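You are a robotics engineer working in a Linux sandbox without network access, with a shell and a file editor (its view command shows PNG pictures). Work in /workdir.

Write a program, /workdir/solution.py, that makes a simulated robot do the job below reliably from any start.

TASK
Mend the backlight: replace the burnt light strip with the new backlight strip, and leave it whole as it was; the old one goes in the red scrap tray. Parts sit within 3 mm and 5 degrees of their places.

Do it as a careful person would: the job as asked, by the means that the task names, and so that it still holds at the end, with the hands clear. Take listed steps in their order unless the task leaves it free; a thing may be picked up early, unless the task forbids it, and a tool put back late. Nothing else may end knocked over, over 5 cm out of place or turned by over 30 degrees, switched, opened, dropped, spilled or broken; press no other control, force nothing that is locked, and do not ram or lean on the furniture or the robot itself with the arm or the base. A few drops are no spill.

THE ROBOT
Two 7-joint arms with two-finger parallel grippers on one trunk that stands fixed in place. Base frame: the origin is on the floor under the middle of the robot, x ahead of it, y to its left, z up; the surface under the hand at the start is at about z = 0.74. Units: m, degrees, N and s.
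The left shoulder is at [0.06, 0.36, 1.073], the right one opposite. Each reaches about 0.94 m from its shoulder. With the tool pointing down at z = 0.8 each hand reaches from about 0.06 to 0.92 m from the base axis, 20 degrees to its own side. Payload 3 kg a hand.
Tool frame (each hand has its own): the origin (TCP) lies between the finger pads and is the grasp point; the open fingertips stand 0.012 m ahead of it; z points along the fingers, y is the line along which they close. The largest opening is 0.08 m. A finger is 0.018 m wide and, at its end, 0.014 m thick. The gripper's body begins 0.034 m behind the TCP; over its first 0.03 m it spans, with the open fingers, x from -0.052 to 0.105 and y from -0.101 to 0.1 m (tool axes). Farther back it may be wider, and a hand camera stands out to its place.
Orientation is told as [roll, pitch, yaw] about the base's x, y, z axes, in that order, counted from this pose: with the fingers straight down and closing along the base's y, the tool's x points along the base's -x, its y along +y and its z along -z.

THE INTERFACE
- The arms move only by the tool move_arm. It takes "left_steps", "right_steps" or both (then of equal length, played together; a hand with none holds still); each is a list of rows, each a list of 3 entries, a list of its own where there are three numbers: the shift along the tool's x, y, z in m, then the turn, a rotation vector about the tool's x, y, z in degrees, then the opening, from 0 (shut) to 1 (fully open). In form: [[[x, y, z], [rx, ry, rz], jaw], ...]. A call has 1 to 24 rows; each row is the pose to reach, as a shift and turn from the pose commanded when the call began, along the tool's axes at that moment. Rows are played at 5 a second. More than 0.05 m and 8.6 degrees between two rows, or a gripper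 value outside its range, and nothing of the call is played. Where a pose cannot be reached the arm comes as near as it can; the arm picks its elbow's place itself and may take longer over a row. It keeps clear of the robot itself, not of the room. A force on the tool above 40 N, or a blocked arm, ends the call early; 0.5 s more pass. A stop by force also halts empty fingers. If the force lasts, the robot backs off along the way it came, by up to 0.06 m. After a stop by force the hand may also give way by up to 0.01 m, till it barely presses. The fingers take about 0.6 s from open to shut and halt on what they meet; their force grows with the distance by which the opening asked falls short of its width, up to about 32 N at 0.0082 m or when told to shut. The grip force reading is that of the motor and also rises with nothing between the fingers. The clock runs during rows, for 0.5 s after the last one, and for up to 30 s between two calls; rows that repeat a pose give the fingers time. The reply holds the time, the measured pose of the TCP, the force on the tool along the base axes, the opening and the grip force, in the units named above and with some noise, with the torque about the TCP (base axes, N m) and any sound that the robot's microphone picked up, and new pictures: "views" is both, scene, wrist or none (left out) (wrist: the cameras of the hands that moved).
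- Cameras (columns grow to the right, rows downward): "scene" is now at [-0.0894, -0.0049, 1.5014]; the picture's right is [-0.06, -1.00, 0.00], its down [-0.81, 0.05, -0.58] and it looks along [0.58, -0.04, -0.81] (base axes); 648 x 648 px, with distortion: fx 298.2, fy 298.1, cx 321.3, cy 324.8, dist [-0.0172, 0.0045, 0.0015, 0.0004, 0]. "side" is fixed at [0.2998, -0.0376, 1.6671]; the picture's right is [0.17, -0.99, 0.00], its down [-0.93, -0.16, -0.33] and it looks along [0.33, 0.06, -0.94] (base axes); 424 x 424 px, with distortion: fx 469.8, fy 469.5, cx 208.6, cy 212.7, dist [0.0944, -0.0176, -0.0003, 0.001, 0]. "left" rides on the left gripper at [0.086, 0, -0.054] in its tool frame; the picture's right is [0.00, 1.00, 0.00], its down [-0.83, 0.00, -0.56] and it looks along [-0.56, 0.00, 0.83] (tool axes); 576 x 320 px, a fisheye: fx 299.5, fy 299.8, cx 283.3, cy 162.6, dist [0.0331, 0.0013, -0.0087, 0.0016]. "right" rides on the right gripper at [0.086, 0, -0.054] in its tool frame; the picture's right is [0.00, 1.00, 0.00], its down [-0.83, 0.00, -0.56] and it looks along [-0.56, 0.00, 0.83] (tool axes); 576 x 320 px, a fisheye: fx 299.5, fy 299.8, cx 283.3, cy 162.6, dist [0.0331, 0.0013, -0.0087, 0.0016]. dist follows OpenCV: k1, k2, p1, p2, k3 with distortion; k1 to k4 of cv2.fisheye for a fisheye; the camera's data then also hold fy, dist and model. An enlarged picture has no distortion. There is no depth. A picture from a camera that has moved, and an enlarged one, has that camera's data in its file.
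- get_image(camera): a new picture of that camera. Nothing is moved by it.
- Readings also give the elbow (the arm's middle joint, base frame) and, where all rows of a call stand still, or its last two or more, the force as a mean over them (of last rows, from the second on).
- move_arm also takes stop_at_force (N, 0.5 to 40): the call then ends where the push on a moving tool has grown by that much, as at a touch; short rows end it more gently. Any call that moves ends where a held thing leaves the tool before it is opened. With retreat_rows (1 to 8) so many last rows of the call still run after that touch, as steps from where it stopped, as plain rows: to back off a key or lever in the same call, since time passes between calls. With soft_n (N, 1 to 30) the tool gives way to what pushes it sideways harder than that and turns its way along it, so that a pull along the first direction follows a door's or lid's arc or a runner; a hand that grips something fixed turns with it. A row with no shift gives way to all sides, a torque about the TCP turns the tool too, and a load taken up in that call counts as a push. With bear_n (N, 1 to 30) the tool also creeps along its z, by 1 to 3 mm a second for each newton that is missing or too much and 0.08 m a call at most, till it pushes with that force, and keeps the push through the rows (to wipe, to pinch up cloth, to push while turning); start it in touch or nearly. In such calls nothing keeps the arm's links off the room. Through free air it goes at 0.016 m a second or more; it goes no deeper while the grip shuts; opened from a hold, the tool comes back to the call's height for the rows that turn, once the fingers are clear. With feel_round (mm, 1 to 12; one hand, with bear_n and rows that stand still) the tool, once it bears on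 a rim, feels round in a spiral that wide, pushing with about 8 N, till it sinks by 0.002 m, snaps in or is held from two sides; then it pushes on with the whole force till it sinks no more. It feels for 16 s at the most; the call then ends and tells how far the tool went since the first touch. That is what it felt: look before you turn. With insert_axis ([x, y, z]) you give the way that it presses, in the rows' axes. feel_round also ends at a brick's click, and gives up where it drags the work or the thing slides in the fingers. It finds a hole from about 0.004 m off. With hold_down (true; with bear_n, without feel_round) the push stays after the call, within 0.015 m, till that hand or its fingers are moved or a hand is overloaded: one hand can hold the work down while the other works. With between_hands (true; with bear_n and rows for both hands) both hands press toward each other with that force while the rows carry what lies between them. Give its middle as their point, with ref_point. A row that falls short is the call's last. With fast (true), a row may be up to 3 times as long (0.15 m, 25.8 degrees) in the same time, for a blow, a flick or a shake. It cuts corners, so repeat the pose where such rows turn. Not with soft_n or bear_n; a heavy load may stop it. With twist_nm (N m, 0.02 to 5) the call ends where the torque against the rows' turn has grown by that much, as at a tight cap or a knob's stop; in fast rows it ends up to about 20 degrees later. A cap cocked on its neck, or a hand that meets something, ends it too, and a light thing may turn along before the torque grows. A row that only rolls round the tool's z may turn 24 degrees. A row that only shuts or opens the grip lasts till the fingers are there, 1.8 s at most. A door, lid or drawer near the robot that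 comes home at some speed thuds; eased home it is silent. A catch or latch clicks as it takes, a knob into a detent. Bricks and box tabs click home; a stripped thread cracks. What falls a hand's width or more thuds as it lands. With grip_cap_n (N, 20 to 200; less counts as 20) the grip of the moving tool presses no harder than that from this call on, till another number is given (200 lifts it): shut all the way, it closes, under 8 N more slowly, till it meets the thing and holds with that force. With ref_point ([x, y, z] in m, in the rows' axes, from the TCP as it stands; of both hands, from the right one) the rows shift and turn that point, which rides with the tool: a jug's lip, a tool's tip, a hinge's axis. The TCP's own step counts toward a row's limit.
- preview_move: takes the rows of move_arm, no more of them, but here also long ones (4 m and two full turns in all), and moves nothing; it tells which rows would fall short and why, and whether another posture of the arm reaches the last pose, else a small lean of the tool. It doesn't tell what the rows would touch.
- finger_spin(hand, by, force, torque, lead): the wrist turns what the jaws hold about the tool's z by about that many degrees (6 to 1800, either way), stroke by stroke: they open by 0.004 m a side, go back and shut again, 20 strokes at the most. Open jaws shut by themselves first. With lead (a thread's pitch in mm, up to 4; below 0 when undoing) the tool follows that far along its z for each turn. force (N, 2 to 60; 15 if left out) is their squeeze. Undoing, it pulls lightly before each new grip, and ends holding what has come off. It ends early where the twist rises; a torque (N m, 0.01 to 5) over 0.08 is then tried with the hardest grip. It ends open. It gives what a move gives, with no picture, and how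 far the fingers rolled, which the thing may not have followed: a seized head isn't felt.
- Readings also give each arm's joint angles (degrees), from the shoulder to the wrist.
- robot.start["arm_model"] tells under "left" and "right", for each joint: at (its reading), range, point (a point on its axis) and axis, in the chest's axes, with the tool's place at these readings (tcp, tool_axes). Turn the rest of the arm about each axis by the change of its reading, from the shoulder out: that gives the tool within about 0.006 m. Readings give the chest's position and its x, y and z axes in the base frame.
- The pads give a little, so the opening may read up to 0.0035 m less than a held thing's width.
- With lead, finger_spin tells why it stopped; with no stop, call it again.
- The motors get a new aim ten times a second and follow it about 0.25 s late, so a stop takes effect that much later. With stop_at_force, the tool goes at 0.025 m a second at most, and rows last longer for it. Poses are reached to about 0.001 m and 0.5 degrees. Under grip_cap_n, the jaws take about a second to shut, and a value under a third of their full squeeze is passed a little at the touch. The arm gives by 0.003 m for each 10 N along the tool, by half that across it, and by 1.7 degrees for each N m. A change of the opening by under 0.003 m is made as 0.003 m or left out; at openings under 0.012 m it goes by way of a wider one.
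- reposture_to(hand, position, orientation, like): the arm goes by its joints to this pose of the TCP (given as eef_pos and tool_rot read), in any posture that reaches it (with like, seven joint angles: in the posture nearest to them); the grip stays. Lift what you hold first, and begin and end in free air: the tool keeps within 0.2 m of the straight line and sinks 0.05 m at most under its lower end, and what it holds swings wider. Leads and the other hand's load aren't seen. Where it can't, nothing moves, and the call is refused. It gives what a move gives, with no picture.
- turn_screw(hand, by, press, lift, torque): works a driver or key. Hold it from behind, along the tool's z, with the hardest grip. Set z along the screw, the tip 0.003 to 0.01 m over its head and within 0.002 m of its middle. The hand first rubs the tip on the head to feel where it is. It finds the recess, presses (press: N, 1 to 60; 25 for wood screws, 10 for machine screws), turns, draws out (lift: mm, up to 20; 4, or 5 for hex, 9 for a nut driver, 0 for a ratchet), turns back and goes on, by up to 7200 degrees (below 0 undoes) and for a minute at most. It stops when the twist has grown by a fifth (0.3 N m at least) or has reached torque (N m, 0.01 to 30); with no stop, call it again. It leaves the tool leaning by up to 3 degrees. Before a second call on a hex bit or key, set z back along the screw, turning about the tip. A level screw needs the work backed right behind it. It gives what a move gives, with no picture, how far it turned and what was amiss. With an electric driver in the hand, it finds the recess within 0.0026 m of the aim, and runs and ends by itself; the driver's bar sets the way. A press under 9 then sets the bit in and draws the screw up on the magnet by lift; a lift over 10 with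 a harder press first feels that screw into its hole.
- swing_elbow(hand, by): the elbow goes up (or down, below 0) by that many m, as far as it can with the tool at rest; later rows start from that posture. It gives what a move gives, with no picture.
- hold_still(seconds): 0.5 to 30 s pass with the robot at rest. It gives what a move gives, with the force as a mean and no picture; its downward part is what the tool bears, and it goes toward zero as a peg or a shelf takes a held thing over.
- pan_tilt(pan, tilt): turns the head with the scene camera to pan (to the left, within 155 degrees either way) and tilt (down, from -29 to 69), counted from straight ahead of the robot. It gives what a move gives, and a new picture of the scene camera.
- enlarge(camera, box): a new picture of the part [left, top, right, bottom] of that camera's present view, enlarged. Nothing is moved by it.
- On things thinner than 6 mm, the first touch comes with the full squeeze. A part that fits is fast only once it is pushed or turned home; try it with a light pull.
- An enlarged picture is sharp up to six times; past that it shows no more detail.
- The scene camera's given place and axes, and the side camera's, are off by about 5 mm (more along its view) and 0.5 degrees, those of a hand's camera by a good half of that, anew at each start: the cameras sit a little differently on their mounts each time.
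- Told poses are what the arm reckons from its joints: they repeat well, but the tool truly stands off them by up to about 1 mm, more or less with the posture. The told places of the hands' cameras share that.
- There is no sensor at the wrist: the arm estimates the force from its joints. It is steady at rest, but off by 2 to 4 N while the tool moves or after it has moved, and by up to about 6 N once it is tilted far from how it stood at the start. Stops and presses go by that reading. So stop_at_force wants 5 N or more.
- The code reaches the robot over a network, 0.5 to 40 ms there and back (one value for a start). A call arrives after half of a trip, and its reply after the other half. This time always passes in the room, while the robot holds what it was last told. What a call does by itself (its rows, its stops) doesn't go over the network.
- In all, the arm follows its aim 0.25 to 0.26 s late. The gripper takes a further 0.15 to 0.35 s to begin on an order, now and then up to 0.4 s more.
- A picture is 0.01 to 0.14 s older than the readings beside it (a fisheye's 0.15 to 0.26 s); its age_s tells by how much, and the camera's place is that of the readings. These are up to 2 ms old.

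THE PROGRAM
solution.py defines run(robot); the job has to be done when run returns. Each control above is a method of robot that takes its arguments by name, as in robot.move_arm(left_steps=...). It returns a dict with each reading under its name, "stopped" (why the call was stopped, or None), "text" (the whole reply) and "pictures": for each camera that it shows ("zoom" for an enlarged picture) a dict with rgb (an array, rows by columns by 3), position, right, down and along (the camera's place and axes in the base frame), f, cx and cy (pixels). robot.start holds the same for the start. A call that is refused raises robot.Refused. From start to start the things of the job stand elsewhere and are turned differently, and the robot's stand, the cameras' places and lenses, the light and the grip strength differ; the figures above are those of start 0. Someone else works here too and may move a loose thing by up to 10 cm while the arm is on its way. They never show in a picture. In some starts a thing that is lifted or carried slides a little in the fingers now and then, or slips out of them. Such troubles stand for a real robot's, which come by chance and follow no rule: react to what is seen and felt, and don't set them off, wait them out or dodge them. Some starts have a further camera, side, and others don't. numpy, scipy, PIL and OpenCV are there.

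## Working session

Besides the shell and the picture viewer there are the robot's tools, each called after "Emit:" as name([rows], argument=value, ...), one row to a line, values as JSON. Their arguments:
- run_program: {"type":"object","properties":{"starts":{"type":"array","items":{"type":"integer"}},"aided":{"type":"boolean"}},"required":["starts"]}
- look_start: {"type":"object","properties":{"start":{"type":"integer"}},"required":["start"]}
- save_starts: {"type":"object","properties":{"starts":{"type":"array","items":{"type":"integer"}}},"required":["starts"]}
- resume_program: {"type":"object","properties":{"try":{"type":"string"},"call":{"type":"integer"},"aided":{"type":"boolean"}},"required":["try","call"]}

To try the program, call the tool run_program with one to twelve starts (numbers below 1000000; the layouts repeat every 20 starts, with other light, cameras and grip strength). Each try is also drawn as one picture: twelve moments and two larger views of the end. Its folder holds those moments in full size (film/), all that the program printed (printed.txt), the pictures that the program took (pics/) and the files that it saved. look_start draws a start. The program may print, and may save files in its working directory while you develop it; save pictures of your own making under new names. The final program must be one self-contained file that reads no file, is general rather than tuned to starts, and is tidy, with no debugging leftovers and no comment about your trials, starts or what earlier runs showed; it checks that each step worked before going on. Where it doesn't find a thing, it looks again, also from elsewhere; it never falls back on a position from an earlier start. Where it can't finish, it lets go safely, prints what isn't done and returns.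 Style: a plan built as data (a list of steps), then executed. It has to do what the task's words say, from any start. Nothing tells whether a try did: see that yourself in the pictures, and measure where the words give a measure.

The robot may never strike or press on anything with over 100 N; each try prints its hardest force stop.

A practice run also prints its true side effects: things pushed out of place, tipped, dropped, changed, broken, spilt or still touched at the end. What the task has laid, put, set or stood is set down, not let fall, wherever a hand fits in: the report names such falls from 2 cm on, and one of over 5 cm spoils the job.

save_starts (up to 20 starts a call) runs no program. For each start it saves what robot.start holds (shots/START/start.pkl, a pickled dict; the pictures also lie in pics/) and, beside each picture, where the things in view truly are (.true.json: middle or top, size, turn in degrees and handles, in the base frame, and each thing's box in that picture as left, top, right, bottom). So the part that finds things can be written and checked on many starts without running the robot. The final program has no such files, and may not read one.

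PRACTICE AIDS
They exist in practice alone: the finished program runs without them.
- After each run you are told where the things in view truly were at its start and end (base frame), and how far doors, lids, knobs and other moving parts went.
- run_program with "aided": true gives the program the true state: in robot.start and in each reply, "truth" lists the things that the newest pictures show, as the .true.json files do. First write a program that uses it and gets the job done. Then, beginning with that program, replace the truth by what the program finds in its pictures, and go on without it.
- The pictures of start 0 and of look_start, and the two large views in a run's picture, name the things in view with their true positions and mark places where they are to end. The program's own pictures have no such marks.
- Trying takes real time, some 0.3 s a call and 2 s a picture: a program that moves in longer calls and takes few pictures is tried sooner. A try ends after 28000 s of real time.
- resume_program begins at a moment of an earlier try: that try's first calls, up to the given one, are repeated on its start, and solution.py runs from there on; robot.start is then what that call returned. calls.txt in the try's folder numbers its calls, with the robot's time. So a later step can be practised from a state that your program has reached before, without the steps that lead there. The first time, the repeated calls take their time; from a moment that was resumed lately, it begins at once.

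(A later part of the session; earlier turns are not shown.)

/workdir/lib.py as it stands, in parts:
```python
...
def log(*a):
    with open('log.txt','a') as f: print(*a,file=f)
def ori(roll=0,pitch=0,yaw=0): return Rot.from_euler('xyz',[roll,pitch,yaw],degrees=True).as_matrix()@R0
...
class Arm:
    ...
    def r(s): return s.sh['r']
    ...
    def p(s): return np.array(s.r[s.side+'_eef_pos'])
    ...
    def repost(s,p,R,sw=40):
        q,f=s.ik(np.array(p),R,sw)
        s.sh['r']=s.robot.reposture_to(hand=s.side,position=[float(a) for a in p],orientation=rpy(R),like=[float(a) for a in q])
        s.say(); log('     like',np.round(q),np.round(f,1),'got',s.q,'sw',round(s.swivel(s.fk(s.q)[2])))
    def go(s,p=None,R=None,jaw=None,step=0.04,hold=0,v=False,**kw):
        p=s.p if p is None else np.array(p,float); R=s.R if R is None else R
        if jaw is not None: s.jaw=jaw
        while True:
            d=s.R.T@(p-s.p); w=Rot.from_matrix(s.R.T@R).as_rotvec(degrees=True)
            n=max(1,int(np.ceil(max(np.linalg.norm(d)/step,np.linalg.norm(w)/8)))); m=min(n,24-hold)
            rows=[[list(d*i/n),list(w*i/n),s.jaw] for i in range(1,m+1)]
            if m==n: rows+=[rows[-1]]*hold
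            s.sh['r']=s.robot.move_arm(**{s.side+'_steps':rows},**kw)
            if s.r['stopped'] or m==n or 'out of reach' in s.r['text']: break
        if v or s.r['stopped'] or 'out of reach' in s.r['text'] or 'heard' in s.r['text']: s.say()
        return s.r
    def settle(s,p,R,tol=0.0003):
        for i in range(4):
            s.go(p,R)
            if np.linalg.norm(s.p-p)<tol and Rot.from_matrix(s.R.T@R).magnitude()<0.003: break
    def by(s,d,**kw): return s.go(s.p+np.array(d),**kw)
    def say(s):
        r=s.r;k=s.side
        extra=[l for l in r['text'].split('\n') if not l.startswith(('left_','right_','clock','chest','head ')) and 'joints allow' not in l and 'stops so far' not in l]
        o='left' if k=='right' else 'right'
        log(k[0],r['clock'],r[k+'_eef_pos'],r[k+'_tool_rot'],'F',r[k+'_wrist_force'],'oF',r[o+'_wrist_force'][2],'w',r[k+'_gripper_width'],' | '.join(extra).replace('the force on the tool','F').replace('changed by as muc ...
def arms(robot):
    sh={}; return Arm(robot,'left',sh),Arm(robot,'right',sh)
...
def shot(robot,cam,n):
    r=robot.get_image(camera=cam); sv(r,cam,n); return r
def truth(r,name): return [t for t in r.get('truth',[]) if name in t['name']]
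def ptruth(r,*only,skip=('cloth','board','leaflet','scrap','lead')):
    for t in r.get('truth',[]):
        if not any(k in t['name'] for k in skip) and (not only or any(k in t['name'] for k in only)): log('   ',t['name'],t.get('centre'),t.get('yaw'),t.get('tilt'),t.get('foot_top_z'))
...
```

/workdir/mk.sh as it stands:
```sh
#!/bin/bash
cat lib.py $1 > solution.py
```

Emit:
resume_program(try="runs/010_start6", call=169, aided=true)

```text
start 6: the program ran to its end; ended at 274 s after 86 calls; force stops 0; side effects: none; picture: runs/011_start6/film.png
truly, at the start (base frame, m): new backlight strip middle [0.467, 0.185, 0.763], turned 0.0 degrees; framed diffuser middle [0.497, -0.04, 0.782], turned -90.0 degrees; long rim bar middle [0.406, -0.04, 0.786], turned -90.0 degrees; long rim bar middle [0.588, -0.04, 0.786], turned -90.0 degrees; short rim bar middle [0.497, 0.111, 0.786], turned -90.0 degrees; short rim bar middle [0.497, -0.191, 0.786], turned -90.0 degrees; backlight scrap top [0.467, 0.295, 0.752], turned -90.0 degrees; red scrap tray middle [0.467, 0.295, 0.759], turned -90.0 degrees; leaflet middle [0.791, -0.083, 0.873], turned -86.0 degrees; backlight pan middle [0.497, -0.04, 0.768], turned -90.0 degrees; repair board middle [0.467, -0.07, 0.749], turned -90.0 degrees; yellow cloth middle [0.67, 0.534, 0.76], its own corners [[0.577, 0.604, 0.741], [0.612, 0.502, 0.741], [0.732, 0.439, 0.741], [0.663, 0.62, 0.758]], 22% lying open
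truly, at the end (base frame, m): backlight strip middle [0.444, -0.045, 0.762], turned -91.0 degrees; backlight strip middle [0.553, -0.047, 0.762], turned -91.0 degrees; new backlight strip middle [0.467, 0.185, 0.763], turned 0.0 degrees; framed diffuser middle [0.438, -0.366, 0.761], turned -91.0 degrees; blue support pin middle [0.445, 0.033, 0.767], turned -91.0 degrees; blue support pin middle [0.443, -0.071, 0.767], turned -91.0 degrees; blue support pin middle [0.337, 0.143, 0.756], turned -91.0 degrees; blue support pin middle [0.498, -0.072, 0.766], turned -91.0 degrees; blue support pin middle [0.555, 0.031, 0.767], turned -91.0 degrees; blue support pin middle [0.553, -0.073, 0.767], turned -91.0 degrees; long rim bar middle [0.327, -0.045, 0.754], turned -90.0 degrees; long rim bar middle [0.362, -0.047, 0.754], turned -90.0 degrees; short rim bar middle [0.491, 0.146, 0.754], turned -90.0 degrees; short rim bar middle [0.479, -0.224, 0.754], turned -90.0 degrees; burnt light strip middle [0.499, -0.046, 0.762], turned -91.0 degrees; backlight scrap top [0.467, 0.295, 0.752], turned -90.0 degrees
```

```bash
cd /workdir; D=$(ls -d runs/* | tail -1); cut -c1-150 $D/log.txt | grep -v '^l.*touch$'
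```

```text
== strip 0 0 [ 0.4  0.  10.9] [ 0.  -0.2 -0.3]
== strip 0.8 0 [ 1.1  0.  10.5] [0.8 0.1 7.2]
== strip 1.5 0 [ 1.6  0.4 10.8] [ 0.2 -0.2  6.3]
== strip 2.5 0 [ 2.3 -0.3 10.5] [ 2.3 -0.1  7.9]
== strip 0 0.8 [ 0.2  1.  11.2] [ 0.3  0.3 -0.4]
== strip 0 1.5 [ 0.2  1.5 10.9] [0.1 1.8 7.6]
== strip 0 2.5 [ 0.2  2.7 10.9] [0.6 1.6 7.9]
== strip 0 0 [ 0.2  0.2 11.3] [ 0.1 -0.2 -0.2]
r 247.7 [0.5008, -0.0723, 0.7789] [0.0, 0.0, 89.0] F [-0.7, 0.0, -1.3] oF 0.8 w 0.0122 stopped in row 6 (right hand): F touch
== cap 3 0 [ 3.  -0.4 11.1] [ 3.5 -0.1  6.3]
r 252.9 [0.499, -0.0722, 0.7789] [0.0, 0.0, 89.0] F [-1.1, 0.5, -1.3] oF 1.0 w 0.0122 stopped in row 6 (right hand): F touch
== cap 2 0 [ 1.9 -0.3 11.5] [1.7 0.  6.3]
r 258.1 [0.4971, -0.0694, 0.7787] [0.0, 0.0, 89.0] F [-0.2, 0.1, -0.7] oF 1.3 w 0.0122 stopped in row 6 (right hand): F touch
== cap 0 2 [-0.3  2.9 11.3] [-0.2  2.8  6.1]
r 263.5 [0.4985, -0.0723, 0.7755] [0.0, 0.0, 89.0] F [1.5, 1.1, -1.4] oF 1.2 w 0.0122 stopped in row 7 (right hand): F touch
== cap 1.2 0 [ 0.9 -0.1 10.9] [ 1.2 -0.1  2.9]
r 264.4 [0.4985, -0.0723, 0.7755] [0.0, 0.0, 89.0] F [1.4, 1.0, -1.0] oF 1.2 w 0.0122 
r 265.3 [0.4985, -0.0723, 0.7755] [0.0, 0.0, 89.0] F [0.7, 0.4, 1.6] oF 1.2 w 0.0122 
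r 266.2 [0.4986, -0.0723, 0.7754] [0.0, 0.0, 89.0] F [0.3, -0.2, 4.2] oF 1.2 w 0.0122 
r 267.1 [0.4988, -0.0724, 0.7744] [0.0, 0.0, 89.0] F [1.2, -0.2, 5.0] oF 1.2 w 0.0122 
r 268.0 [0.4986, -0.0723, 0.7733] [0.0, 0.0, 89.1] F [1.3, -0.9, 5.5] oF 1.2 w 0.0122 heard: snap
r 268.9 [0.4987, -0.0724, 0.7722] [0.0, 0.0, 89.1] F [1.2, -1.3, 5.8] oF 1.1 w 0.0122 
r 269.8 [0.4987, -0.0724, 0.7721] [-0.1, 0.0, 89.1] F [0.8, -1.7, 8.0] oF 1.1 w 0.0122 
r 270.7 [0.4987, -0.0724, 0.7721] [-0.1, -0.1, 89.1] F [0.1, -2.6, 10.7] oF 1.2 w 0.0122 
    blue support pin [0.445, 0.033, 0.767] -91.0 0 [0.759, 0.774]
    blue support pin [0.443, -0.071, 0.767] -91.0 0 [0.759, 0.774]
    blue support pin [0.337, 0.143, 0.756] -91.0 0 [0.748, 0.764]
    blue support pin [0.498, -0.072, 0.766] -91.0 0 [0.759, 0.774]
    blue support pin [0.555, 0.031, 0.767] -91.0 0 [0.759, 0.774]
    blue support pin [0.553, -0.073, 0.767] -91.0 0 [0.759, 0.774]
    burnt light strip [0.499, -0.046, 0.762] -91.0 0 [0.757, 0.767]
```

```bash
cd /workdir
cat > e10.py <<'E'
def run(robot):
    L,R=arms(robot); R.jaw=0.3
    O=ori(0,0,89)
    R.go([0.5,-0.1,0.85],O)
    def mv(rows):
        R.sh['r']=robot.move_arm(right_steps=[[list(O.T@np.array(d)),[0,0,0],0.3] for d in rows]); return np.array(rows[-1])
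    c=R.p.copy()
    def t(name,rows):
        nonlocal c
        c=c+mv(rows); log(name,np.round((R.p-c)*1e3,1),R.r['right_tool_rot'],R.r['clock'])
    t('hold',[[0,0,0]]*10)
    for k in range(2):
        t('down10',[[0,0,-0.002*i] for i in range(1,6)])
        t('hold',[[0,0,0]]*10)
    for k in range(5): t('x+.3',[[0.0003,0,0]])
    for k in range(5): t('x-.3',[[-0.0003,0,0]])
    for k in range(5): t('y+.3',[[0,0.0003,0]])
    for k in range(5): t('y-.3',[[0,-0.0003,0]])
    for k in range(3):
        t('up20',[[0,0,0.02]])
        t('down20',[[0,0,-0.002*i] for i in range(1,11)])
    for k in range(3):
        t('y+5',[[0,0.005,0]])
        t('dither',[[a*np.cos(i*np.pi/2),a*np.sin(i*np.pi/2),a*np.cos(i*np.pi/2)*0] for i,a in enumerate(np.linspace(0.002,0,12))])
        t('down4',[[0,0,-0.001*i] for i in range(1,5)])
        t('x-5',[[-0.005,0,0.004]])
        t('hold',[[0,0,0]]*10)
E
./mk.sh e10.py
```

```text
(no output)
```

Emit:
resume_program(try="runs/011_start6", call=255)

```text
start 6: the program ran to its end; ended at 333 s after 47 calls; force stops 0; side effects: none; picture: runs/012_start6/film.png
truly, at the start (base frame, m): new backlight strip middle [0.467, 0.185, 0.763], turned 0.0 degrees; framed diffuser middle [0.497, -0.04, 0.782], turned -90.0 degrees; long rim bar middle [0.406, -0.04, 0.786], turned -90.0 degrees; long rim bar middle [0.588, -0.04, 0.786], turned -90.0 degrees; short rim bar middle [0.497, 0.111, 0.786], turned -90.0 degrees; short rim bar middle [0.497, -0.191, 0.786], turned -90.0 degrees; backlight scrap top [0.467, 0.295, 0.752], turned -90.0 degrees; red scrap tray middle [0.467, 0.295, 0.759], turned -90.0 degrees; leaflet middle [0.791, -0.083, 0.873], turned -86.0 degrees; backlight pan middle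 [0.497, -0.04, 0.768], turned -90.0 degrees; repair board middle [0.467, -0.07, 0.749], turned -90.0 degrees; yellow cloth middle [0.67, 0.534, 0.76], its own corners [[0.577, 0.604, 0.741], [0.612, 0.502, 0.741], [0.732, 0.439, 0.741], [0.663, 0.62, 0.758]], 22% lying open
truly, at the end (base frame, m): backlight strip middle [0.444, -0.045, 0.762], turned -91.0 degrees; backlight strip middle [0.553, -0.047, 0.762], turned -91.0 degrees; new backlight strip middle [0.467, 0.185, 0.763], turned 0.0 degrees; framed diffuser middle [0.438, -0.366, 0.761], turned -91.0 degrees; blue support pin middle [0.445, 0.033, 0.767], turned -91.0 degrees; blue support pin middle [0.443, -0.071, 0.767], turned -91.0 degrees; blue support pin middle [0.337, 0.143, 0.756], turned -91.0 degrees; blue support pin middle [0.498, -0.072, 0.766], turned -91.0 degrees; blue support pin middle [0.555, 0.031, 0.767], turned -91.0 degrees; blue support pin middle [0.553, -0.073, 0.767], turned -91.0 degrees; long rim bar middle [0.327, -0.045, 0.754], turned -90.0 degrees; long rim bar middle [0.362, -0.047, 0.754], turned -90.0 degrees; short rim bar middle [0.491, 0.146, 0.754], turned -90.0 degrees; short rim bar middle [0.479, -0.224, 0.754], turned -90.0 degrees; burnt light strip middle [0.499, -0.046, 0.762], turned -91.0 degrees; backlight scrap top [0.467, 0.295, 0.752], turned -90.0 degrees
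```

```bash
cd /workdir; D=$(ls -d runs/* | tail -1); cut -c1-150 $D/log.txt | sed 's/  */ /g'
```

```text
hold [-0.2 0.2 -0.3] [0.0, 0.0, 89.0] 277.2
down10 [ 0.1 -0.4 -0.4] [0.0, -0.1, 89.1] 278.7
hold [ 0.2 -0.5 -0.3] [0.0, 0.0, 89.0] 281.2
down10 [ 0. 0.4 -0.1] [0.0, 0.0, 89.1] 282.7
hold [ 0.2 0.2 -0.1] [0.0, 0.0, 89.1] 285.2
x+.3 [-0.1 0.2 -0.1] [0.0, 0.0, 89.1] 285.9
x+.3 [ 0.4 0.4 -0.3] [0.0, 0.0, 89.1] 286.7
x+.3 [ 0. 0.5 -0.3] [0.0, 0.0, 89.1] 287.4
x+.3 [-0.2 0.5 -0.3] [0.0, 0.0, 89.1] 288.1
x+.3 [-0.5 0.5 -0.3] [0.0, 0.0, 89.0] 288.8
x-.3 [-0.2 0.5 -0.3] [0.0, 0.0, 89.0] 289.5
x-.3 [ 0.1 0.5 -0.3] [0.0, 0.0, 89.1] 290.2
x-.3 [ 0.3 0.5 -0.3] [0.0, 0.0, 89.1] 290.9
x-.3 [ 0.7 0.5 -0.3] [0.0, 0.0, 89.1] 291.6
x-.3 [ 0.1 0.2 -0.3] [0.0, 0.0, 89.0] 292.3
y+.3 [ 0.2 -0.1 -0.3] [0.0, 0.0, 89.0] 293.0
y+.3 [ 0.2 -0.3 -0.3] [0.0, 0.0, 89.0] 293.7
y+.3 [ 0.2 -0.6 -0.3] [0.0, 0.0, 89.1] 294.4
y+.3 [ 0.1 0.1 -0.2] [0.0, 0.0, 89.0] 295.1
y+.3 [ 0.1 -0.2 -0.2] [0.0, 0.0, 89.0] 295.8
y-.3 [ 0.1 0.1 -0.2] [0.0, 0.0, 89.0] 296.5
y-.3 [ 0.1 0.3 -0.2] [0.0, 0.0, 89.0] 297.2
y-.3 [ 0. -0.3 -0.3] [0.0, 0.0, 89.1] 298.0
y-.3 [ 0. 0.1 -0.3] [0.0, 0.0, 89.0] 298.7
y-.3 [ 0. 0.4 -0.3] [0.0, 0.0, 89.1] 299.4
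up20 [ 0.6 -0.3 0. ] [0.0, -0.1, 89.0] 300.1
down20 [ 0.2 0. -0.4] [0.0, 0.0, 89.1] 302.6
up20 [ 0.1 -0.1 -0.7] [0.0, 0.0, 89.0] 303.3
down20 [ 0.1 0.2 -0.8] [0.0, 0.0, 89.0] 305.8
up20 [ 0.4 -0.4 -0.9] [0.0, 0.0, 89.0] 306.5
down20 [ 0.4 0.2 -0.3] [0.0, 0.0, 89.1] 309.0
y+5 [-0.2 0. -0.5] [0.0, 0.0, 89.0] 309.7
dither [ 0. 0. -0.7] [0.0, 0.0, 89.1] 312.6
down4 [ 0.1 -0.3 0.1] [0.0, 0.0, 89.0] 313.9
x-5 [-0.1 0.2 -0.6] [-0.1, 0.0, 89.0] 314.6
hold [ 0.3 0. -0.5] [0.0, 0.0, 89.0] 317.1
y+5 [ 0.1 -0.1 -0.5] [0.0, 0.0, 89.1] 317.9
dither [ 0.5 0.1 -0.3] [0.0, 0.0, 89.0] 320.8
down4 [ 0.4 0. -0.3] [0.0, 0.0, 89.0] 322.1
x-5 [ 0.1 -0.1 0. ] [-0.1, 0.0, 89.0] 322.8
hold [-0.1 0.2 -0.1] [0.0, 0.0, 89.1] 325.3
y+5 [-0.1 0.2 -0.2] [0.0, 0.0, 89.0] 326.0
dither [ 0.6 -0.3 0.1] [0.0, 0.0, 89.0] 328.9
down4 [ 0.5 -0.2 -0.8] [0.0, 0.0, 89.0] 330.2
x-5 [ 0.2 0.2 -0.4] [0.0, 0.0, 89.1] 330.9
hold [ 0.3 0.1 -0.4] [0.0, 0.0, 89.1] 333.4
```

```bash
cd /workdir
python3 - <<'E'
s=open('lib.py').read()
a=s.index("    def go(s,"); b=s.index("    def say(s)")
s=s[:a]+'''    def go(s,p=None,R=None,jaw=None,step=0.04,hold=0,v=False,**kw):
        if not hasattr(s,'cp') or np.linalg.norm(s.cp-s.p)>0.02: s.cp,s.cR=s.p,s.R
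        p=s.cp if p is None else np.array(p,float); R=s.cR if R is None else R
        if jaw is not None: s.jaw=jaw
        while True:
            d=s.cR.T@(p-s.cp); w=Rot.from_matrix(s.cR.T@R).as_rotvec(degrees=True)
            n=max(1,int(np.ceil(max(np.linalg.norm(d)/step,np.linalg.norm(w)/8)))); m=min(n,24-hold)
            rows=[[list(d*i/n),list(w*i/n),s.jaw] for i in range(1,m+1)]
            if m==n: rows+=[rows[-1]]*hold
            s.sh['r']=s.robot.move_arm(**{s.side+'_steps':rows},**kw)
            if s.r['stopped'] and "row's line" in s.r['stopped']:
                u=(p-s.cp)/np.linalg.norm(p-s.cp); s.cp=s.cp+u*(u@(s.p-s.cp)); break
            if s.r['stopped'] or 'out of reach' in s.r['text']: s.cp,s.cR=s.p,s.R; break
            s.cp=s.cp+s.cR@d*m/n; s.cR=s.cR@Rot.from_rotvec(w*m/n,degrees=True).as_matrix()
            if m==n: break
        if v or s.r['stopped'] or 'out of reach' in s.r['text'] or 'heard' in s.r['text']: s.say()
        return s.r
    def by(s,d,**kw):
        if not hasattr(s,'cp'): s.cp,s.cR=s.p,s.R
        return s.go(s.cp+np.array(d),**kw)
'''+s[b:]
s=s.replace("s.say(); log('     like'","s.cp,s.cR=s.p,s.R; s.say(); log('     like'")
open('lib.py','w').write(s)
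E
cat > e11.py <<'E'
def run(robot):
    L,R=arms(robot); R.jaw=0.3
    O=ori(0,0,89.3)
    R.go([0.3484,-0.3652,0.85],O); R.go([0.3484,-0.3652,0.7756],step=0.02); R.go(jaw=0,hold=1,v=True)
    R.by([0,0,0.06],step=0.01)
    T=np.array([0.4088,-0.0455,0.7917])
    R.go(T+[0,0,0.04],step=0.02); ptruth(shot(robot,'scene','a0'),'diff','pan')
    for dx,dy in [(3,0),(2,0),(-2,0),(1.2,0),(-1.2,0),(0,2),(0,-2),(0,1.2),(0,0)]:
        R.go([R.cp[0],R.cp[1],T[2]+0.022],step=0.01)
        R.go(T+[dx/1e3,dy/1e3,0.021]); a=R.p
        R.by([0,0,-0.026],step=0.003,stop_at_force=8)
        log('== dif',dx,dy,np.round((a-T)*1e3,1),np.round((R.p-T)*1e3,1),R.F)
    R.go(jaw=0.3,hold=1); R.by([0,0,0.05]); ptruth(shot(robot,'scene','a1'),'diff','pan','long')
    R.go([0.362,-0.047,0.83],ori(0,0,90),jaw=0.3); R.go([0.362,-0.047,0.7608],step=0.02); R.go(jaw=0,hold=1,v=True); R.by([0,0,0.06])
    T=np.array([0.4987+0.091,-0.046-0.0016,0.7928]); O=ori(0,0,89)
    R.go(T+[0,0,0.03],O); ptruth(shot(robot,'scene','a2'),'pan','long')
    for dx in [3,-3,2,-2,1.2,-1.2,0]:
        R.go([R.cp[0],R.cp[1],T[2]+0.014],step=0.01)
        R.go(T+[dx/1e3,0,0.013]); a=R.p
        R.by([0,0,-0.018],step=0.002,stop_at_force=5)
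        log('== bar',dx,np.round((a-T)*1e3,1),np.round((R.p-T)*1e3,1),R.F)
    for i in range(12):
        r=R.by([0,0,-0.001],hold=1,v=True)
    R.by([0,0,0.005]);R.go(jaw=0.3,hold=1); R.by([0,0,0.05]); ptruth(shot(robot,'scene','a3'),'pan','long')
E
./mk.sh e11.py
```

```text
(no output)
```

Emit:
resume_program(try="runs/011_start6", call=255, aided=true)

```text
start 6: the program ran to its end; ended at 363 s after 79 calls; force stops 1, the hardest at 40 N; side effects: backlight diffuser is still touched; picture: runs/013_start6/film.png
truly, at the start (base frame, m): new backlight strip middle [0.467, 0.185, 0.763], turned 0.0 degrees; framed diffuser middle [0.497, -0.04, 0.782], turned -90.0 degrees; long rim bar middle [0.406, -0.04, 0.786], turned -90.0 degrees; long rim bar middle [0.588, -0.04, 0.786], turned -90.0 degrees; short rim bar middle [0.497, 0.111, 0.786], turned -90.0 degrees; short rim bar middle [0.497, -0.191, 0.786], turned -90.0 degrees; backlight scrap top [0.467, 0.295, 0.752], turned -90.0 degrees; red scrap tray middle [0.467, 0.295, 0.759], turned -90.0 degrees; leaflet middle [0.791, -0.083, 0.873], turned -86.0 degrees; backlight pan middle [0.497, -0.04, 0.768], turned -90.0 degrees; repair board middle [0.467, -0.07, 0.749], turned -90.0 degrees; yellow cloth middle [0.67, 0.534, 0.76], its own corners [[0.577, 0.604, 0.741], [0.612, 0.502, 0.741], [0.732, 0.439, 0.741], [0.663, 0.62, 0.758]], 22% lying open
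truly, at the end (base frame, m): backlight strip middle [0.444, -0.045, 0.762], turned -91.0 degrees; backlight strip middle [0.554, -0.046, 0.762], turned -91.0 degrees; new backlight strip middle [0.467, 0.185, 0.763], turned 0.0 degrees; framed diffuser middle [0.326, -0.147, 0.771], turned -160.0 degrees; blue support pin middle [0.445, 0.033, 0.767], turned -91.0 degrees; blue support pin middle [0.444, -0.071, 0.767], turned -91.0 degrees; blue support pin middle [0.337, 0.143, 0.756], turned -91.0 degrees; blue support pin middle [0.499, -0.071, 0.766], turned -91.0 degrees; blue support pin middle [0.555, 0.032, 0.767], turned -91.0 degrees; blue support pin middle [0.554, -0.072, 0.767], turned -91.0 degrees; long rim bar middle [0.327, -0.045, 0.754], turned -90.0 degrees; long rim bar middle [0.363, -0.047, 0.754], turned -90.0 degrees; short rim bar middle [0.491, 0.146, 0.754], turned -90.0 degrees; short rim bar middle [0.48, -0.224, 0.754], turned -90.0 degrees; burnt light strip middle [0.499, -0.046, 0.762], turned -91.0 degrees; backlight scrap top [0.467, 0.295, 0.752], turned -90.0 degrees
```

```bash
cd /workdir; D=$(ls -d runs/* | tail -1); cut -c1-150 $D/log.txt | grep -v 'touch$' | sed 's/  */ /g'
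```

```text
r 280.5 [0.3472, -0.3642, 0.7753] [0.0, -0.1, 89.2] F [-1.1, -0.7, -1.6] oF -0.9 w 0.0033 
r 283.9 [0.3704, -0.2451, 0.8347] [-0.2, 0.2, 89.2] F [-0.5, -1.6, -3.6] oF 0.7 w 0.0 stopped in row 7 (right hand): the held thing left the tool
 framed diffuser [0.448, -0.28, 0.782] -93.0 10 [0.748, 0.816]
== dif 3 0 [ 2.9 -0.1 20.2] [ 3.6 0.2 18.7] [-0.8 0.3 -0.8]
== dif 2 0 [ 1.9 0.2 20.4] [ 2.5 0.2 18.3] [-0.3 0.4 0.9]
== dif -2 0 [-1.9 0.1 20.7] [-1.2 0.1 17. ] [ 0.9 -1.1 2.1]
== dif 1.2 0 [ 1. 0.3 20.4] [ 1.6 0. 18.1] [-0.3 0. 1. ]
== dif -1.2 0 [-1.2 0.2 20.2] [-0.5 0.2 17.2] [-0.4 -1.1 2. ]
== dif 0 2 [ 0. 2.3 20.8] [ 0.6 2.3 17.4] [-1.4 0.3 1.8]
== dif 0 -2 [ 0.1 -2. 20.7] [ 0.8 -1.6 17.7] [-1.7 0.8 0.5]
== dif 0 1.2 [-0.2 1.2 19.9] [ 0. 1.4 17.4] [-0.9 0.8 0.7]
== dif 0 0 [ 0.4 0.4 20.5] [ 0.7 0.7 17.8] [-1.5 0.1 1.1]
 framed diffuser [0.326, -0.152, 0.771] -160.0 18 [0.71, 0.833]
 long rim bar [0.327, -0.045, 0.754] -90.0 0 [0.748, 0.76]
 long rim bar [0.362, -0.047, 0.754] -90.0 0 [0.748, 0.76]
r 314.4 [0.3622, -0.0451, 0.7957] [-0.2, 0.1, 90.1] F [-2.9, -0.4, 2.8] oF 2.0 w 0.0238 stopped in row 4 (right hand): F passed its limit at 40 N (the
r 315.7 [0.3622, -0.0454, 0.797] [-0.2, 0.0, 90.1] F [-2.7, -1.1, 2.7] oF 1.5 w 0.0 
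 long rim bar [0.327, -0.045, 0.754] -90.0 0 [0.748, 0.76]
 long rim bar [0.363, -0.047, 0.754] -90.0 0 [0.748, 0.76]
== bar 3 [ 2.2 0.3 12.5] [ 2.7 0.5 -4.9] [-2.5 0.1 -0.2]
== bar -3 [-3.9 -0.1 12.5] [-3.7 0.1 -5.4] [-0.7 -0.7 0. ]
== bar 2 [ 1.3 0.7 12.6] [ 1.9 0.3 -5.3] [-1.9 0.2 -0.9]
== bar -2 [-2.4 -0. 12.5] [-2.3 -0.1 -5.1] [-0.1 0.2 -0.1]
== bar 1.2 [ 0.5 0.3 12.4] [ 1. -0.1 -5.1] [-1.5 0. -0.8]
== bar -1.2 [-1.5 0.7 12.9] [-1.6 0.3 -5.5] [-2.2 -1. -1.5]
== bar 0 [-0.6 0.5 12.5] [-0.6 0.3 -5.4] [0.6 0.4 0.2]
r 349.1 [0.5894, -0.0468, 0.7874] [0.2, 0.0, 89.2] F [0.5, 1.1, 1.3] oF 1.6 w 0.0 
r 350.0 [0.5894, -0.0468, 0.7874] [0.2, 0.0, 89.1] F [-1.3, 0.2, 4.7] oF 1.6 w 0.0 
r 350.9 [0.5893, -0.0466, 0.7873] [0.2, 0.0, 89.1] F [-1.7, 0.1, 6.3] oF 1.4 w 0.0 
r 351.9 [0.5892, -0.0466, 0.7873] [0.2, 0.0, 89.1] F [-2.7, -0.4, 9.2] oF 1.4 w 0.0 
r 352.8 [0.5892, -0.0466, 0.7873] [0.2, 0.0, 89.1] F [-3.1, -1.0, 10.9] oF 1.4 w 0.0 
r 353.7 [0.5892, -0.0466, 0.7873] [0.1, 0.0, 89.1] F [-4.2, -1.4, 13.4] oF 1.4 w 0.0 
r 354.6 [0.5893, -0.0464, 0.7872] [0.1, 0.0, 89.1] F [-3.7, 0.3, 13.4] oF 1.4 w 0.0 
r 355.5 [0.5893, -0.0464, 0.7872] [0.1, 0.0, 89.1] F [-5.4, -0.5, 17.1] oF 1.4 w 0.0 
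r 356.4 [0.5893, -0.0464, 0.7872] [0.1, 0.0, 89.1] F [-6.2, -0.9, 19.5] oF 1.4 w 0.0 
r 357.3 [0.5893, -0.0464, 0.7872] [0.1, 0.0, 89.1] F [-7.1, -1.3, 22.1] oF 1.6 w 0.0 
r 358.2 [0.5893, -0.0464, 0.7872] [0.1, 0.0, 89.1] F [-8.1, -1.8, 24.4] oF 1.5 w 0.0 
r 359.1 [0.5893, -0.0464, 0.7871] [0.1, 0.0, 89.1] F [-8.9, -2.3, 26.7] oF 1.6 w 0.0 
 long rim bar [0.327, -0.045, 0.754] -90.0 0 [0.748, 0.76]
 long rim bar [0.363, -0.047, 0.754] -90.0 0 [0.748, 0.76]
```

```bash
cd /workdir
cat > e11.py <<'E'
def run(robot):
    L,R=arms(robot); R.jaw=0.3
    O=ori(0,0,89.1)
    R.go([0.4082,-0.0448,0.85],O); R.go([0.4082,-0.0448,0.795],step=0.02); R.by([0,0,-0.012],step=0.002,stop_at_force=5); R.by([0,0,0.0008]); R.go(jaw=0,hold=1,v=True)
    T=R.p.copy()
    R.by([0,0,0.025],step=0.005)
    R.by([0,-0.2,0],step=0.02,v=True);R.by([0,0.2,0],step=0.02,v=True)
    ptruth(shot(robot,'scene','a0'),'diff','pan')
    for dx,dy in [(2,0),(-2,0),(1.2,0),(-1.2,0),(0,2),(0,-2),(0,1.2),(0,0)]:
        R.go([R.cp[0],R.cp[1],T[2]+0.022],step=0.01)
        R.go(T+[dx/1e3,dy/1e3,0.021]); a=R.p
        R.by([0,0,-0.026],step=0.003,stop_at_force=8)
        log('== dif',dx,dy,np.round((a-T)*1e3,1),np.round((R.p-T)*1e3,1),R.F)
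    R.go(jaw=0.3,hold=1); R.by([0,0,0.05]); ptruth(shot(robot,'scene','a1'),'diff','pan','long')
    R.go([0.362,-0.047,0.83],ori(0,0,90),jaw=0.3); R.go([0.362,-0.047,0.7608],step=0.02); R.go(jaw=0,hold=1,v=True); R.by([0,0,0.06])
    T=np.array([0.4977+0.091,-0.046-0.0016,0.7928]); O=ori(0,0,89)
    R.go(T+[0,0,0.03],O); ptruth(shot(robot,'scene','a2'),'pan','long')
    for dx in [3,-3,2,-2,1.2,-1.2,0]:
        R.go([R.cp[0],R.cp[1],T[2]+0.014],step=0.01)
        R.go(T+[dx/1e3,0,0.013]); a=R.p
        R.by([0,0,-0.018],step=0.002,stop_at_force=5)
        log('== bar',dx,np.round((a-T)*1e3,1),np.round((R.p-T)*1e3,1),R.F)
    for i in range(8):
        r=R.by([0,0,-0.0015],hold=1,v=True)
    R.by([0,0,0.005]);R.go(jaw=0.3,hold=1); R.by([0,0,0.05]); ptruth(shot(robot,'scene','a3'),'pan','long')
E
./mk.sh e11.py
```

```text
(no output)
```

Emit:
resume_program(try="runs/006_start6", call=75, aided=true)

```text
start 6: the program ran to its end; ended at 170 s after 75 calls; force stops 0; side effects: none; picture: runs/014_start6/film.png
truly, at the start (base frame, m): new backlight strip middle [0.467, 0.185, 0.763], turned 0.0 degrees; framed diffuser middle [0.497, -0.04, 0.782], turned -90.0 degrees; long rim bar middle [0.406, -0.04, 0.786], turned -90.0 degrees; long rim bar middle [0.588, -0.04, 0.786], turned -90.0 degrees; short rim bar middle [0.497, 0.111, 0.786], turned -90.0 degrees; short rim bar middle [0.497, -0.191, 0.786], turned -90.0 degrees; backlight scrap top [0.467, 0.295, 0.752], turned -90.0 degrees; red scrap tray middle [0.467, 0.295, 0.759], turned -90.0 degrees; leaflet middle [0.791, -0.083, 0.873], turned -86.0 degrees; backlight pan middle [0.497, -0.04, 0.768], turned -90.0 degrees; repair board middle [0.467, -0.07, 0.749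], turned -90.0 degrees; yellow cloth middle [0.67, 0.534, 0.76], its own corners [[0.577, 0.604, 0.741], [0.612, 0.502, 0.741], [0.732, 0.439, 0.741], [0.663, 0.62, 0.758]], 22% lying open
truly, at the end (base frame, m): new backlight strip middle [0.467, 0.185, 0.763], turned 0.0 degrees; framed diffuser middle [0.499, -0.046, 0.782], turned -91.0 degrees; long rim bar middle [0.327, -0.045, 0.754], turned -90.0 degrees; long rim bar middle [0.59, -0.047, 0.786], turned -91.0 degrees; short rim bar middle [0.491, 0.146, 0.754], turned -90.0 degrees; short rim bar middle [0.479, -0.224, 0.754], turned -90.0 degrees; backlight scrap top [0.467, 0.295, 0.752], turned -90.0 degrees; backlight pan middle [0.498, -0.046, 0.768], turned -91.0 degrees; repair board middle [0.467, -0.07, 0.749], turned -90.0 degrees; red scrap tray middle [0.467, 0.295, 0.759], turned -90.0 degrees; leaflet middle [0.791, -0.083, 0.873], turned -86.0 degrees; yellow cloth middle [0.67, 0.534, 0.76], its own corners [[0.577, 0.604, 0.741], [0.612, 0.502, 0.741], [0.732, 0.439, 0.741], [0.663, 0.62, 0.758]], 22% lying open
```

```bash
cd /workdir; D=$(ls -d runs/* | tail -1); cut -c1-150 $D/log.txt | grep -v 'touch$' | sed 's/  */ /g'
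```

```text
r 94.2 [0.4085, -0.0445, 0.7906] [-0.1, 0.1, 89.0] F [-0.4, -1.6, -1.8] oF 0.8 w 0.0036 
r 98.4 [0.4081, -0.2441, 0.8151] [0.0, 0.0, 89.1] F [0.2, -1.6, -4.4] oF 0.5 w 0.0036 
r 100.9 [0.4081, -0.0446, 0.8152] [0.0, 0.1, 89.2] F [-1.8, 0.4, -4.0] oF 1.1 w 0.0036 
 framed diffuser [0.497, -0.046, 0.805] -91.0 1 [0.797, 0.813]
 backlight pan [0.498, -0.046, 0.768] -91.0 0 [0.748, 0.789]
== dif 2 0 [ 2.3 0.6 20.8] [2.2 0.6 0.8] [-1.1 1. -0.5]
== dif -2 0 [-2.2 0.8 20.2] [-2. 0.4 13.8] [-0.1 -0.1 1.6]
== dif 1.2 0 [ 0.6 1.2 21.1] [ 0.6 0.8 12.6] [-4.1 -0.9 -2.5]
== dif -1.2 0 [-1.5 0.6 21.4] [-0.9 0.6 13.2] [ 1.5 0. -3.7]
== dif 0 2 [-0.1 3. 21.3] [0.4 3. 6.7] [ 0.1 -0.8 -0.2]
== dif 0 -2 [-0.2 -1.3 20.6] [-0.3 -1. -0.4] [-1.1 0.1 -3.4]
== dif 0 1.2 [ 0.5 1.2 20.7] [0.4 1.4 6.3] [-1.5 -2.3 -1. ]
== dif 0 0 [-0.6 1.3 21. ] [0. 0.3 6.5] [-0.5 -0.6 -1.2]
 framed diffuser [0.498, -0.047, 0.782] -91.0 0 [0.775, 0.789]
 long rim bar [0.327, -0.045, 0.754] -90.0 0 [0.748, 0.76]
 long rim bar [0.362, -0.047, 0.754] -90.0 0 [0.748, 0.76]
 backlight pan [0.498, -0.047, 0.768] -91.0 0 [0.748, 0.789]
r 135.1 [0.3622, -0.0464, 0.7606] [0.0, -0.1, 90.0] F [0.9, -0.3, -2.2] oF 1.3 w 0.0116 
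 long rim bar [0.327, -0.045, 0.754] -90.0 0 [0.748, 0.76]
 long rim bar [0.589, -0.047, 0.816] -91.0 0 [0.809, 0.822]
 backlight pan [0.498, -0.047, 0.768] -91.0 0 [0.748, 0.789]
== bar 3 [ 3.3 1.7 12.6] [3.5 1.6 8.8] [-1.1 0. -0.2]
== bar -3 [-3. 1.5 13.3] [-2.7 1.6 9. ] [-0.2 0.2 -0.9]
== bar 2 [ 1.7 1.4 12.7] [2.5 1.7 8.7] [-0.3 1.2 -0.5]
== bar -2 [-1.7 0.9 13.1] [-1.8 1.2 9.1] [-0.7 0.1 -1.4]
== bar 1.2 [ 0.5 1.1 12.6] [1.1 1. 2.6] [-0.6 0. -1.8]
== bar -1.2 [-1. 0.8 13. ] [-0.8 1.1 9. ] [ 0.1 -0.2 -0.7]
== bar 0 [-0.3 1.1 12.7] [0.9 1.3 4.3] [ 0.4 -0.3 -1.2]
r 160.6 [0.5895, -0.0464, 0.7969] [-0.1, -0.1, 89.3] F [2.6, -0.5, 0.0] oF 0.6 w 0.0116 
r 161.5 [0.5894, -0.0464, 0.7949] [-0.1, -0.1, 89.3] F [3.1, 0.1, 0.6] oF 0.7 w 0.0116 
r 162.4 [0.5894, -0.0462, 0.7933] [0.0, -0.2, 89.3] F [2.9, 0.0, 1.1] oF 0.7 w 0.0116 
r 163.3 [0.5894, -0.0461, 0.7933] [0.0, -0.2, 89.3] F [1.6, -0.7, 4.0] oF 0.7 w 0.0116 
r 164.2 [0.5894, -0.0459, 0.7932] [0.0, -0.2, 89.3] F [1.5, -0.6, 6.3] oF 0.7 w 0.0116 
r 165.1 [0.5896, -0.0458, 0.7932] [0.0, -0.2, 89.2] F [-0.9, -3.2, 11.5] oF 0.6 w 0.0116 
r 166.1 [0.5898, -0.0458, 0.7932] [0.0, -0.2, 89.2] F [-0.5, -0.8, 12.3] oF 0.6 w 0.0116 
r 166.9 [0.5897, -0.0462, 0.7921] [-0.1, -0.2, 89.2] F [-2.2, -3.0, 15.9] oF 0.6 w 0.0116 heard: snap
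 long rim bar [0.327, -0.045, 0.754] -90.0 0 [0.748, 0.76]
 long rim bar [0.59, -0.047, 0.786] -91.0 0 [0.78, 0.792]
 backlight pan [0.498, -0.046, 0.768] -91.0 0 [0.748, 0.789]
```

```bash
cd /workdir
cat > e12.py <<'E'
KNOWN={}
def run(robot):
    L,R=arms(robot)
    F={}
    def look(tag):
        r=robot.get_image(camera='scene'); L.sh['r']={**L.r,'truth':r['truth']}
        for n in ('pan','new back','tray','leaflet'):
            t=truth(r,n)
            if t:
                v=np.r_[t[0]['centre'],t[0]['yaw']]
                if n not in KNOWN or np.abs(v-KNOWN[n]).max()>0.0015: log('## ',tag,n,v)
                KNOWN[n]=v
        F['P']=np.r_[KNOWN['pan'][:2],0]; F['y']=KNOWN['pan'][3]+90
        return r
    def W(x,y,z): return F['P']+Rot.from_euler('z',F['y'],degrees=True).apply([x,y,z])
    def O(yaw): return ori(0,0,F['y']+yaw)
    def near(r,name,p):
        ts=sorted(truth(r,name),key=lambda t:np.linalg.norm(np.array(t['centre'][:2])-p[:2]))
        return ts[0] if ts and np.linalg.norm(np.array(ts[0]['centre'][:2])-p[:2])<0.12 else None
    def away(A): A.go([A.cp[0],A.cp[1],0.88]); A.repost(W(-0.03,A.out*0.3,0.9),O(-90*A.out))
    def hold(A,x,y,z,f,lean=8):
        p=W(x,y,z); d=p-[0.06,A.out*0.36,z]; d/=np.linalg.norm(d)
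        Ro=Rot.from_rotvec(np.cross(d,[0,0,1])*lean,degrees=True).as_matrix()@O(-90*A.out)
        A.repost(p+[0,A.out*0.06,0.07],Ro); A.go(p+[0,0,0.03],jaw=0); A.go(p+[0,0,0.009]); A.by([0,0,-0.016],step=0.003,stop_at_force=6); A.by([0,0,-f/3300],step=0.003,hold=1,v=True)
    def pull(A):
        best=0
        for i in range(8):
            r=A.by([0,0,0.0015],hold=1); best=min(best,A.F[2])
            if 'pop' in r['text'] or r['stopped']: break
        log('PULL',best,i)
    def lay(A,p,Ro,z=0.815):
        A.go([A.cp[0],A.cp[1],z],step=0.01); A.go([p[0],p[1],z],Ro,step=0.02)
        if A.w<0.002: raise RuntimeError('lost')
        A.go(p+[0,0,0.006],step=0.02); A.by([0,0,-0.012],step=0.003,stop_at_force=5); A.go(jaw=0.33,hold=1); A.by([0,0,0.07])
    def off(A,B,g,yaw,h,f,park,pyaw,lean=8):
        A.repost(W(g[0],g[1],0.87),O(yaw)); A.go(jaw=0.36); look('approach')
        A.go(W(g[0],g[1],g[2]+0.02),O(yaw)); A.go(W(*g),step=0.01)
        hold(B,*h,f,lean); A.go(jaw=0,hold=1); pull(A); B.by([0,0,0.03]); away(B)
        lay(A,W(*park),O(pyaw)); r=look('laid'); away(A)
    def on(A,name,park,pyaw,g,yaw,dy=0,f=0.008):
        A.repost(W(park[0],park[1],0.86),O(pyaw)); A.go(jaw=0.33); r=look('back')
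        t=near(r,name,W(park[0],park[1]-dy,0)); log('   parked',name,t and np.round((np.array(t['centre'])-W(park[0],park[1]-dy,0))*1000),t and t['tilt'])
        A.go(W(park[0],park[1],0.79),O(pyaw)); A.go(W(*park),step=0.01); A.go(jaw=0,hold=1)
        A.go([A.cp[0],A.cp[1],0.815],step=0.01); A.go(W(g[0],g[1],0.815),O(yaw),step=0.02)
        if A.w<0.002: raise RuntimeError('lost')
        A.go(W(g[0],g[1],g[2]+0.015),step=0.01); A.by([0,0,-0.02],step=0.002,stop_at_force=5); log('   seat',name,round((A.p[2]-g[2])*1000,1))
        for i in range(int(f/0.0015)):
            r=A.by([0,0,-0.0015],hold=1)
            if 'snap' in r['text']: A.by([0,0,-0.001],hold=1); break
        A.go([A.cp[0],A.cp[1],A.p[2]]); A.go(jaw=0.33,hold=1); A.by([0,0,0.05]); away(A)
    look('start')
    for A in (L,R): A.go(); A.repost(W(-0.03,A.out*0.3,0.9),O(-90*A.out))
    look('start2')
    jobs=[(R,L,'short',(0,-.151,.793),0,(0,.02,.789),24,(-.125,-.38,.761),90,0),
          (L,R,'short',(0,.151,.793),0,(0,-.02,.789),24,(-.135,.10,.761),-90,0),
          (R,L,'long',(-.091,-.05,.793),90,(-.06,.085,.789),24,(-.178,-.07,.761),90,-.05),
          (R,L,'long',(.091,-.05,.793),90,(.055,.085,.789),24,(-.135,-.2,.761),90,-.05)]
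    try:
        for A,B,n,g,yaw,h,f,park,pyaw,dy in jobs: off(A,B,g,yaw,h,f,park,pyaw)
        dg=(-.0895,0,.7906); dp=(-.055,-.335,.7636)
        R.repost(W(dg[0],0,0.86),O(90)); R.go(W(dg[0],0,0.81),O(90),jaw=0.3); R.go(W(*dg),step=0.01); R.go(jaw=0,hold=1); lay(R,W(*dp),O(90),0.82); away(R)
        r=look('open'); row=round((truth(r,'burnt')[0]['centre'][0]-F['P'][0])/0.055)*0.055; log('ROW',row)
        caps=[(L,R,'pin',(row,.078,.7725),-90,(row,-.052,.777),10,(-.178,.17,.762),-90,0),(R,L,'pin',(row,-.026,.7725),90,(row,.104,.777),10,(-.09,-.22,.762),90,0)]
        for A,B,n,g,yaw,h,f,park,pyaw,dy in caps: off(A,B,g,yaw,h,f,park,pyaw,0)
        L.repost(W(row,.026,.86),O(-90)); L.go(W(row,.026,.8),O(-90),jaw=0.36); L.go(W(row,.026,.766),step=0.01); L.go(jaw=0,hold=1); L.by([0,0,0.05],step=0.01)
        look('strip'); t=KNOWN['tray']; ty=(t[3]+180)%180-90
        lay(L,np.r_[t[:2],0.765]+Rot.from_euler('z',ty,degrees=True).apply([-.026,0,0]),ori(0,0,ty))
        t=KNOWN['new back']; L.go(np.r_[t[:2],0.83]+[-.026,0,0],ori(0,0,t[3]),jaw=0.36); look('new'); t=KNOWN['new back']
        L.go(np.r_[t[:2],0.767]+Rot.from_euler('z',t[3],degrees=True).apply([-.026,0,0]),ori(0,0,t[3]),step=0.02); L.go(jaw=0,hold=1); L.by([0,0,0.05],step=0.01)
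        L.go(W(row,.026,.815),O(-90),step=0.02); L.go(W(row,.026,.778),step=0.01); L.by([0,0,-0.016],step=0.002,stop_at_force=5); log('   seat strip',round((L.p[2]-.766)*1000,1))
        L.go(jaw=0.36,hold=1); away(L)
        for A,B,n,g,yaw,h,f,park,pyaw,dy in caps: on(A,n,park,pyaw,g,yaw,0,0.008)
        on(R,'diff',dp,90,dg,90,0,0)
        for A,B,n,g,yaw,h,f,park,pyaw,dy in jobs[::-1]: on(A,n,park,pyaw,g,yaw,dy,0.014)
    except (RuntimeError,IndexError,robot.Refused) as e: log('FAIL',repr(e)); ptruth(look('fail'))
E
./mk.sh e12.py
```

```text
(no output)
```

Emit:
run_program(starts=[14,2], aided=true)

```text
start 14: the program ran to its end; ended at 48 s after 39 calls; force stops 1, the hardest at 40 N; side effects: backlight pan tipped; backlight pan on the floor; backlight strip0 on the floor; backlight strip2 on the floor; backlight burnt on the floor; backlight pin0 on the floor; picture: runs/015_start14/film.png
truly, at the start (base frame, m): new backlight strip middle [0.617, 0.035, 0.763], turned 0.0 degrees; framed diffuser middle [0.647, -0.19, 0.782], turned -90.0 degrees; long rim bar middle [0.556, -0.19, 0.786], turned -90.0 degrees; long rim bar middle [0.738, -0.19, 0.786], turned -90.0 degrees; short rim bar middle [0.647, -0.039, 0.786], turned -90.0 degrees; short rim bar middle [0.647, -0.341, 0.786], turned -90.0 degrees; backlight scrap top [0.617, 0.145, 0.752], turned -90.0 degrees; red scrap tray middle [0.617, 0.145, 0.759], turned -90.0 degrees; repair board middle [0.617, -0.22, 0.749], turned -90.0 degrees; backlight pan middle [0.647, -0.19, 0.768], turned -90.0 degrees; yellow cloth middle [0.82, 0.384, 0.76], its own corners [[0.727, 0.453, 0.741], [0.762, 0.352, 0.741], [0.883, 0.289, 0.741], [0.813, 0.47, 0.758]],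 22% lying open
truly, at the end (base frame, m): new backlight strip middle [0.617, 0.035, 0.763], turned 0.0 degrees; framed diffuser middle [-0.045, -0.926, 0.009], turned -117.0 degrees; long rim bar middle [0.037, -0.967, 0.006], turned -117.0 degrees; long rim bar middle [-0.127, -0.885, 0.006], turned -117.0 degrees; short rim bar middle [0.023, -0.791, 0.006], turned -117.0 degrees; short rim bar middle [-0.113, -1.061, 0.006], turned -117.0 degrees; backlight scrap top [0.617, 0.145, 0.752], turned -90.0 degrees; red scrap tray middle [0.617, 0.145, 0.759], turned -90.0 degrees; white lead plug middle [0.746, -0.743, 0.752], turned 0.0 degrees; white lead middle [0.84, -0.743, 0.751]; grey lead plug middle [0.733, -0.803, 0.752], turned -2.0 degrees; grey lead middle [0.84, -0.803, 0.751]; lead board middle [0.84, -0.798, 0.744], turned -90.0 degrees; blue lead plug middle [0.703, -0.858, 0.752], turned -4.0 degrees; white lead plug middle [0.934, -0.743, 0.752], turned 179.0 degrees; blue lead middle [0.84, -0.858, 0.75]

start 2: the program ran to its end; ended at 66 s after 44 calls; force stops 1, the hardest at 40 N; side effects: backlight pan was pushed out of place; picture: runs/015_start2/film.png
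truly, at the start (base frame, m): new backlight strip middle [0.467, 0.185, 0.763], turned 0.0 degrees; framed diffuser middle [0.497, -0.04, 0.782], turned -90.0 degrees; long rim bar middle [0.406, -0.04, 0.786], turned -90.0 degrees; long rim bar middle [0.588, -0.04, 0.786], turned -90.0 degrees; short rim bar middle [0.497, 0.111, 0.786], turned -90.0 degrees; short rim bar middle [0.497, -0.191, 0.786], turned -90.0 degrees; backlight scrap top [0.467, 0.295, 0.752], turned -90.0 degrees; leaflet middle [0.756, -0.128, 0.873], turned -88.0 degrees; red scrap tray middle [0.467, 0.295, 0.759], turned -90.0 degrees; backlight pan middle [0.497, -0.04, 0.768], turned -90.0 degrees; repair board middle [0.467, -0.07, 0.749], turned -90.0 degrees; yellow cloth middle [0.67, 0.534, 0.76], its own corners [[0.577, 0.603, 0.741], [0.612, 0.502, 0.741], [0.733, 0.439, 0.741], [0.663, 0.62, 0.758]], 22% lying open
truly, at the end (base frame, m): new backlight strip middle [0.467, 0.185, 0.763], turned 0.0 degrees; framed diffuser middle [0.318, -0.346, 0.782], turned -45.0 degrees; long rim bar middle [0.253, -0.411, 0.786], turned -45.0 degrees; long rim bar middle [0.383, -0.283, 0.786], turned -45.0 degrees; short rim bar middle [0.212, -0.239, 0.786], turned -45.0 degrees; short rim bar middle [0.425, -0.454, 0.786], turned -45.0 degrees; backlight scrap top [0.467, 0.295, 0.752], turned -90.0 degrees; backlight pan middle [0.318, -0.347, 0.768], turned -45.0 degrees; white lead plug middle [0.596, -0.593, 0.752], turned 0.0 degrees; repair board middle [0.467, -0.07, 0.749], turned -90.0 degrees; white lead middle [0.69, -0.593, 0.751]; lead board middle [0.69, -0.648, 0.744], turned -90.0 degrees; grey lead middle [0.69, -0.653, 0.751]; blue lead middle [0.69, -0.708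, 0.75]; white lead plug middle [0.784, -0.593, 0.752], turned 179.0 degrees; grey lead plug middle [0.797, -0.653, 0.752], turned -178.0 degrees
```

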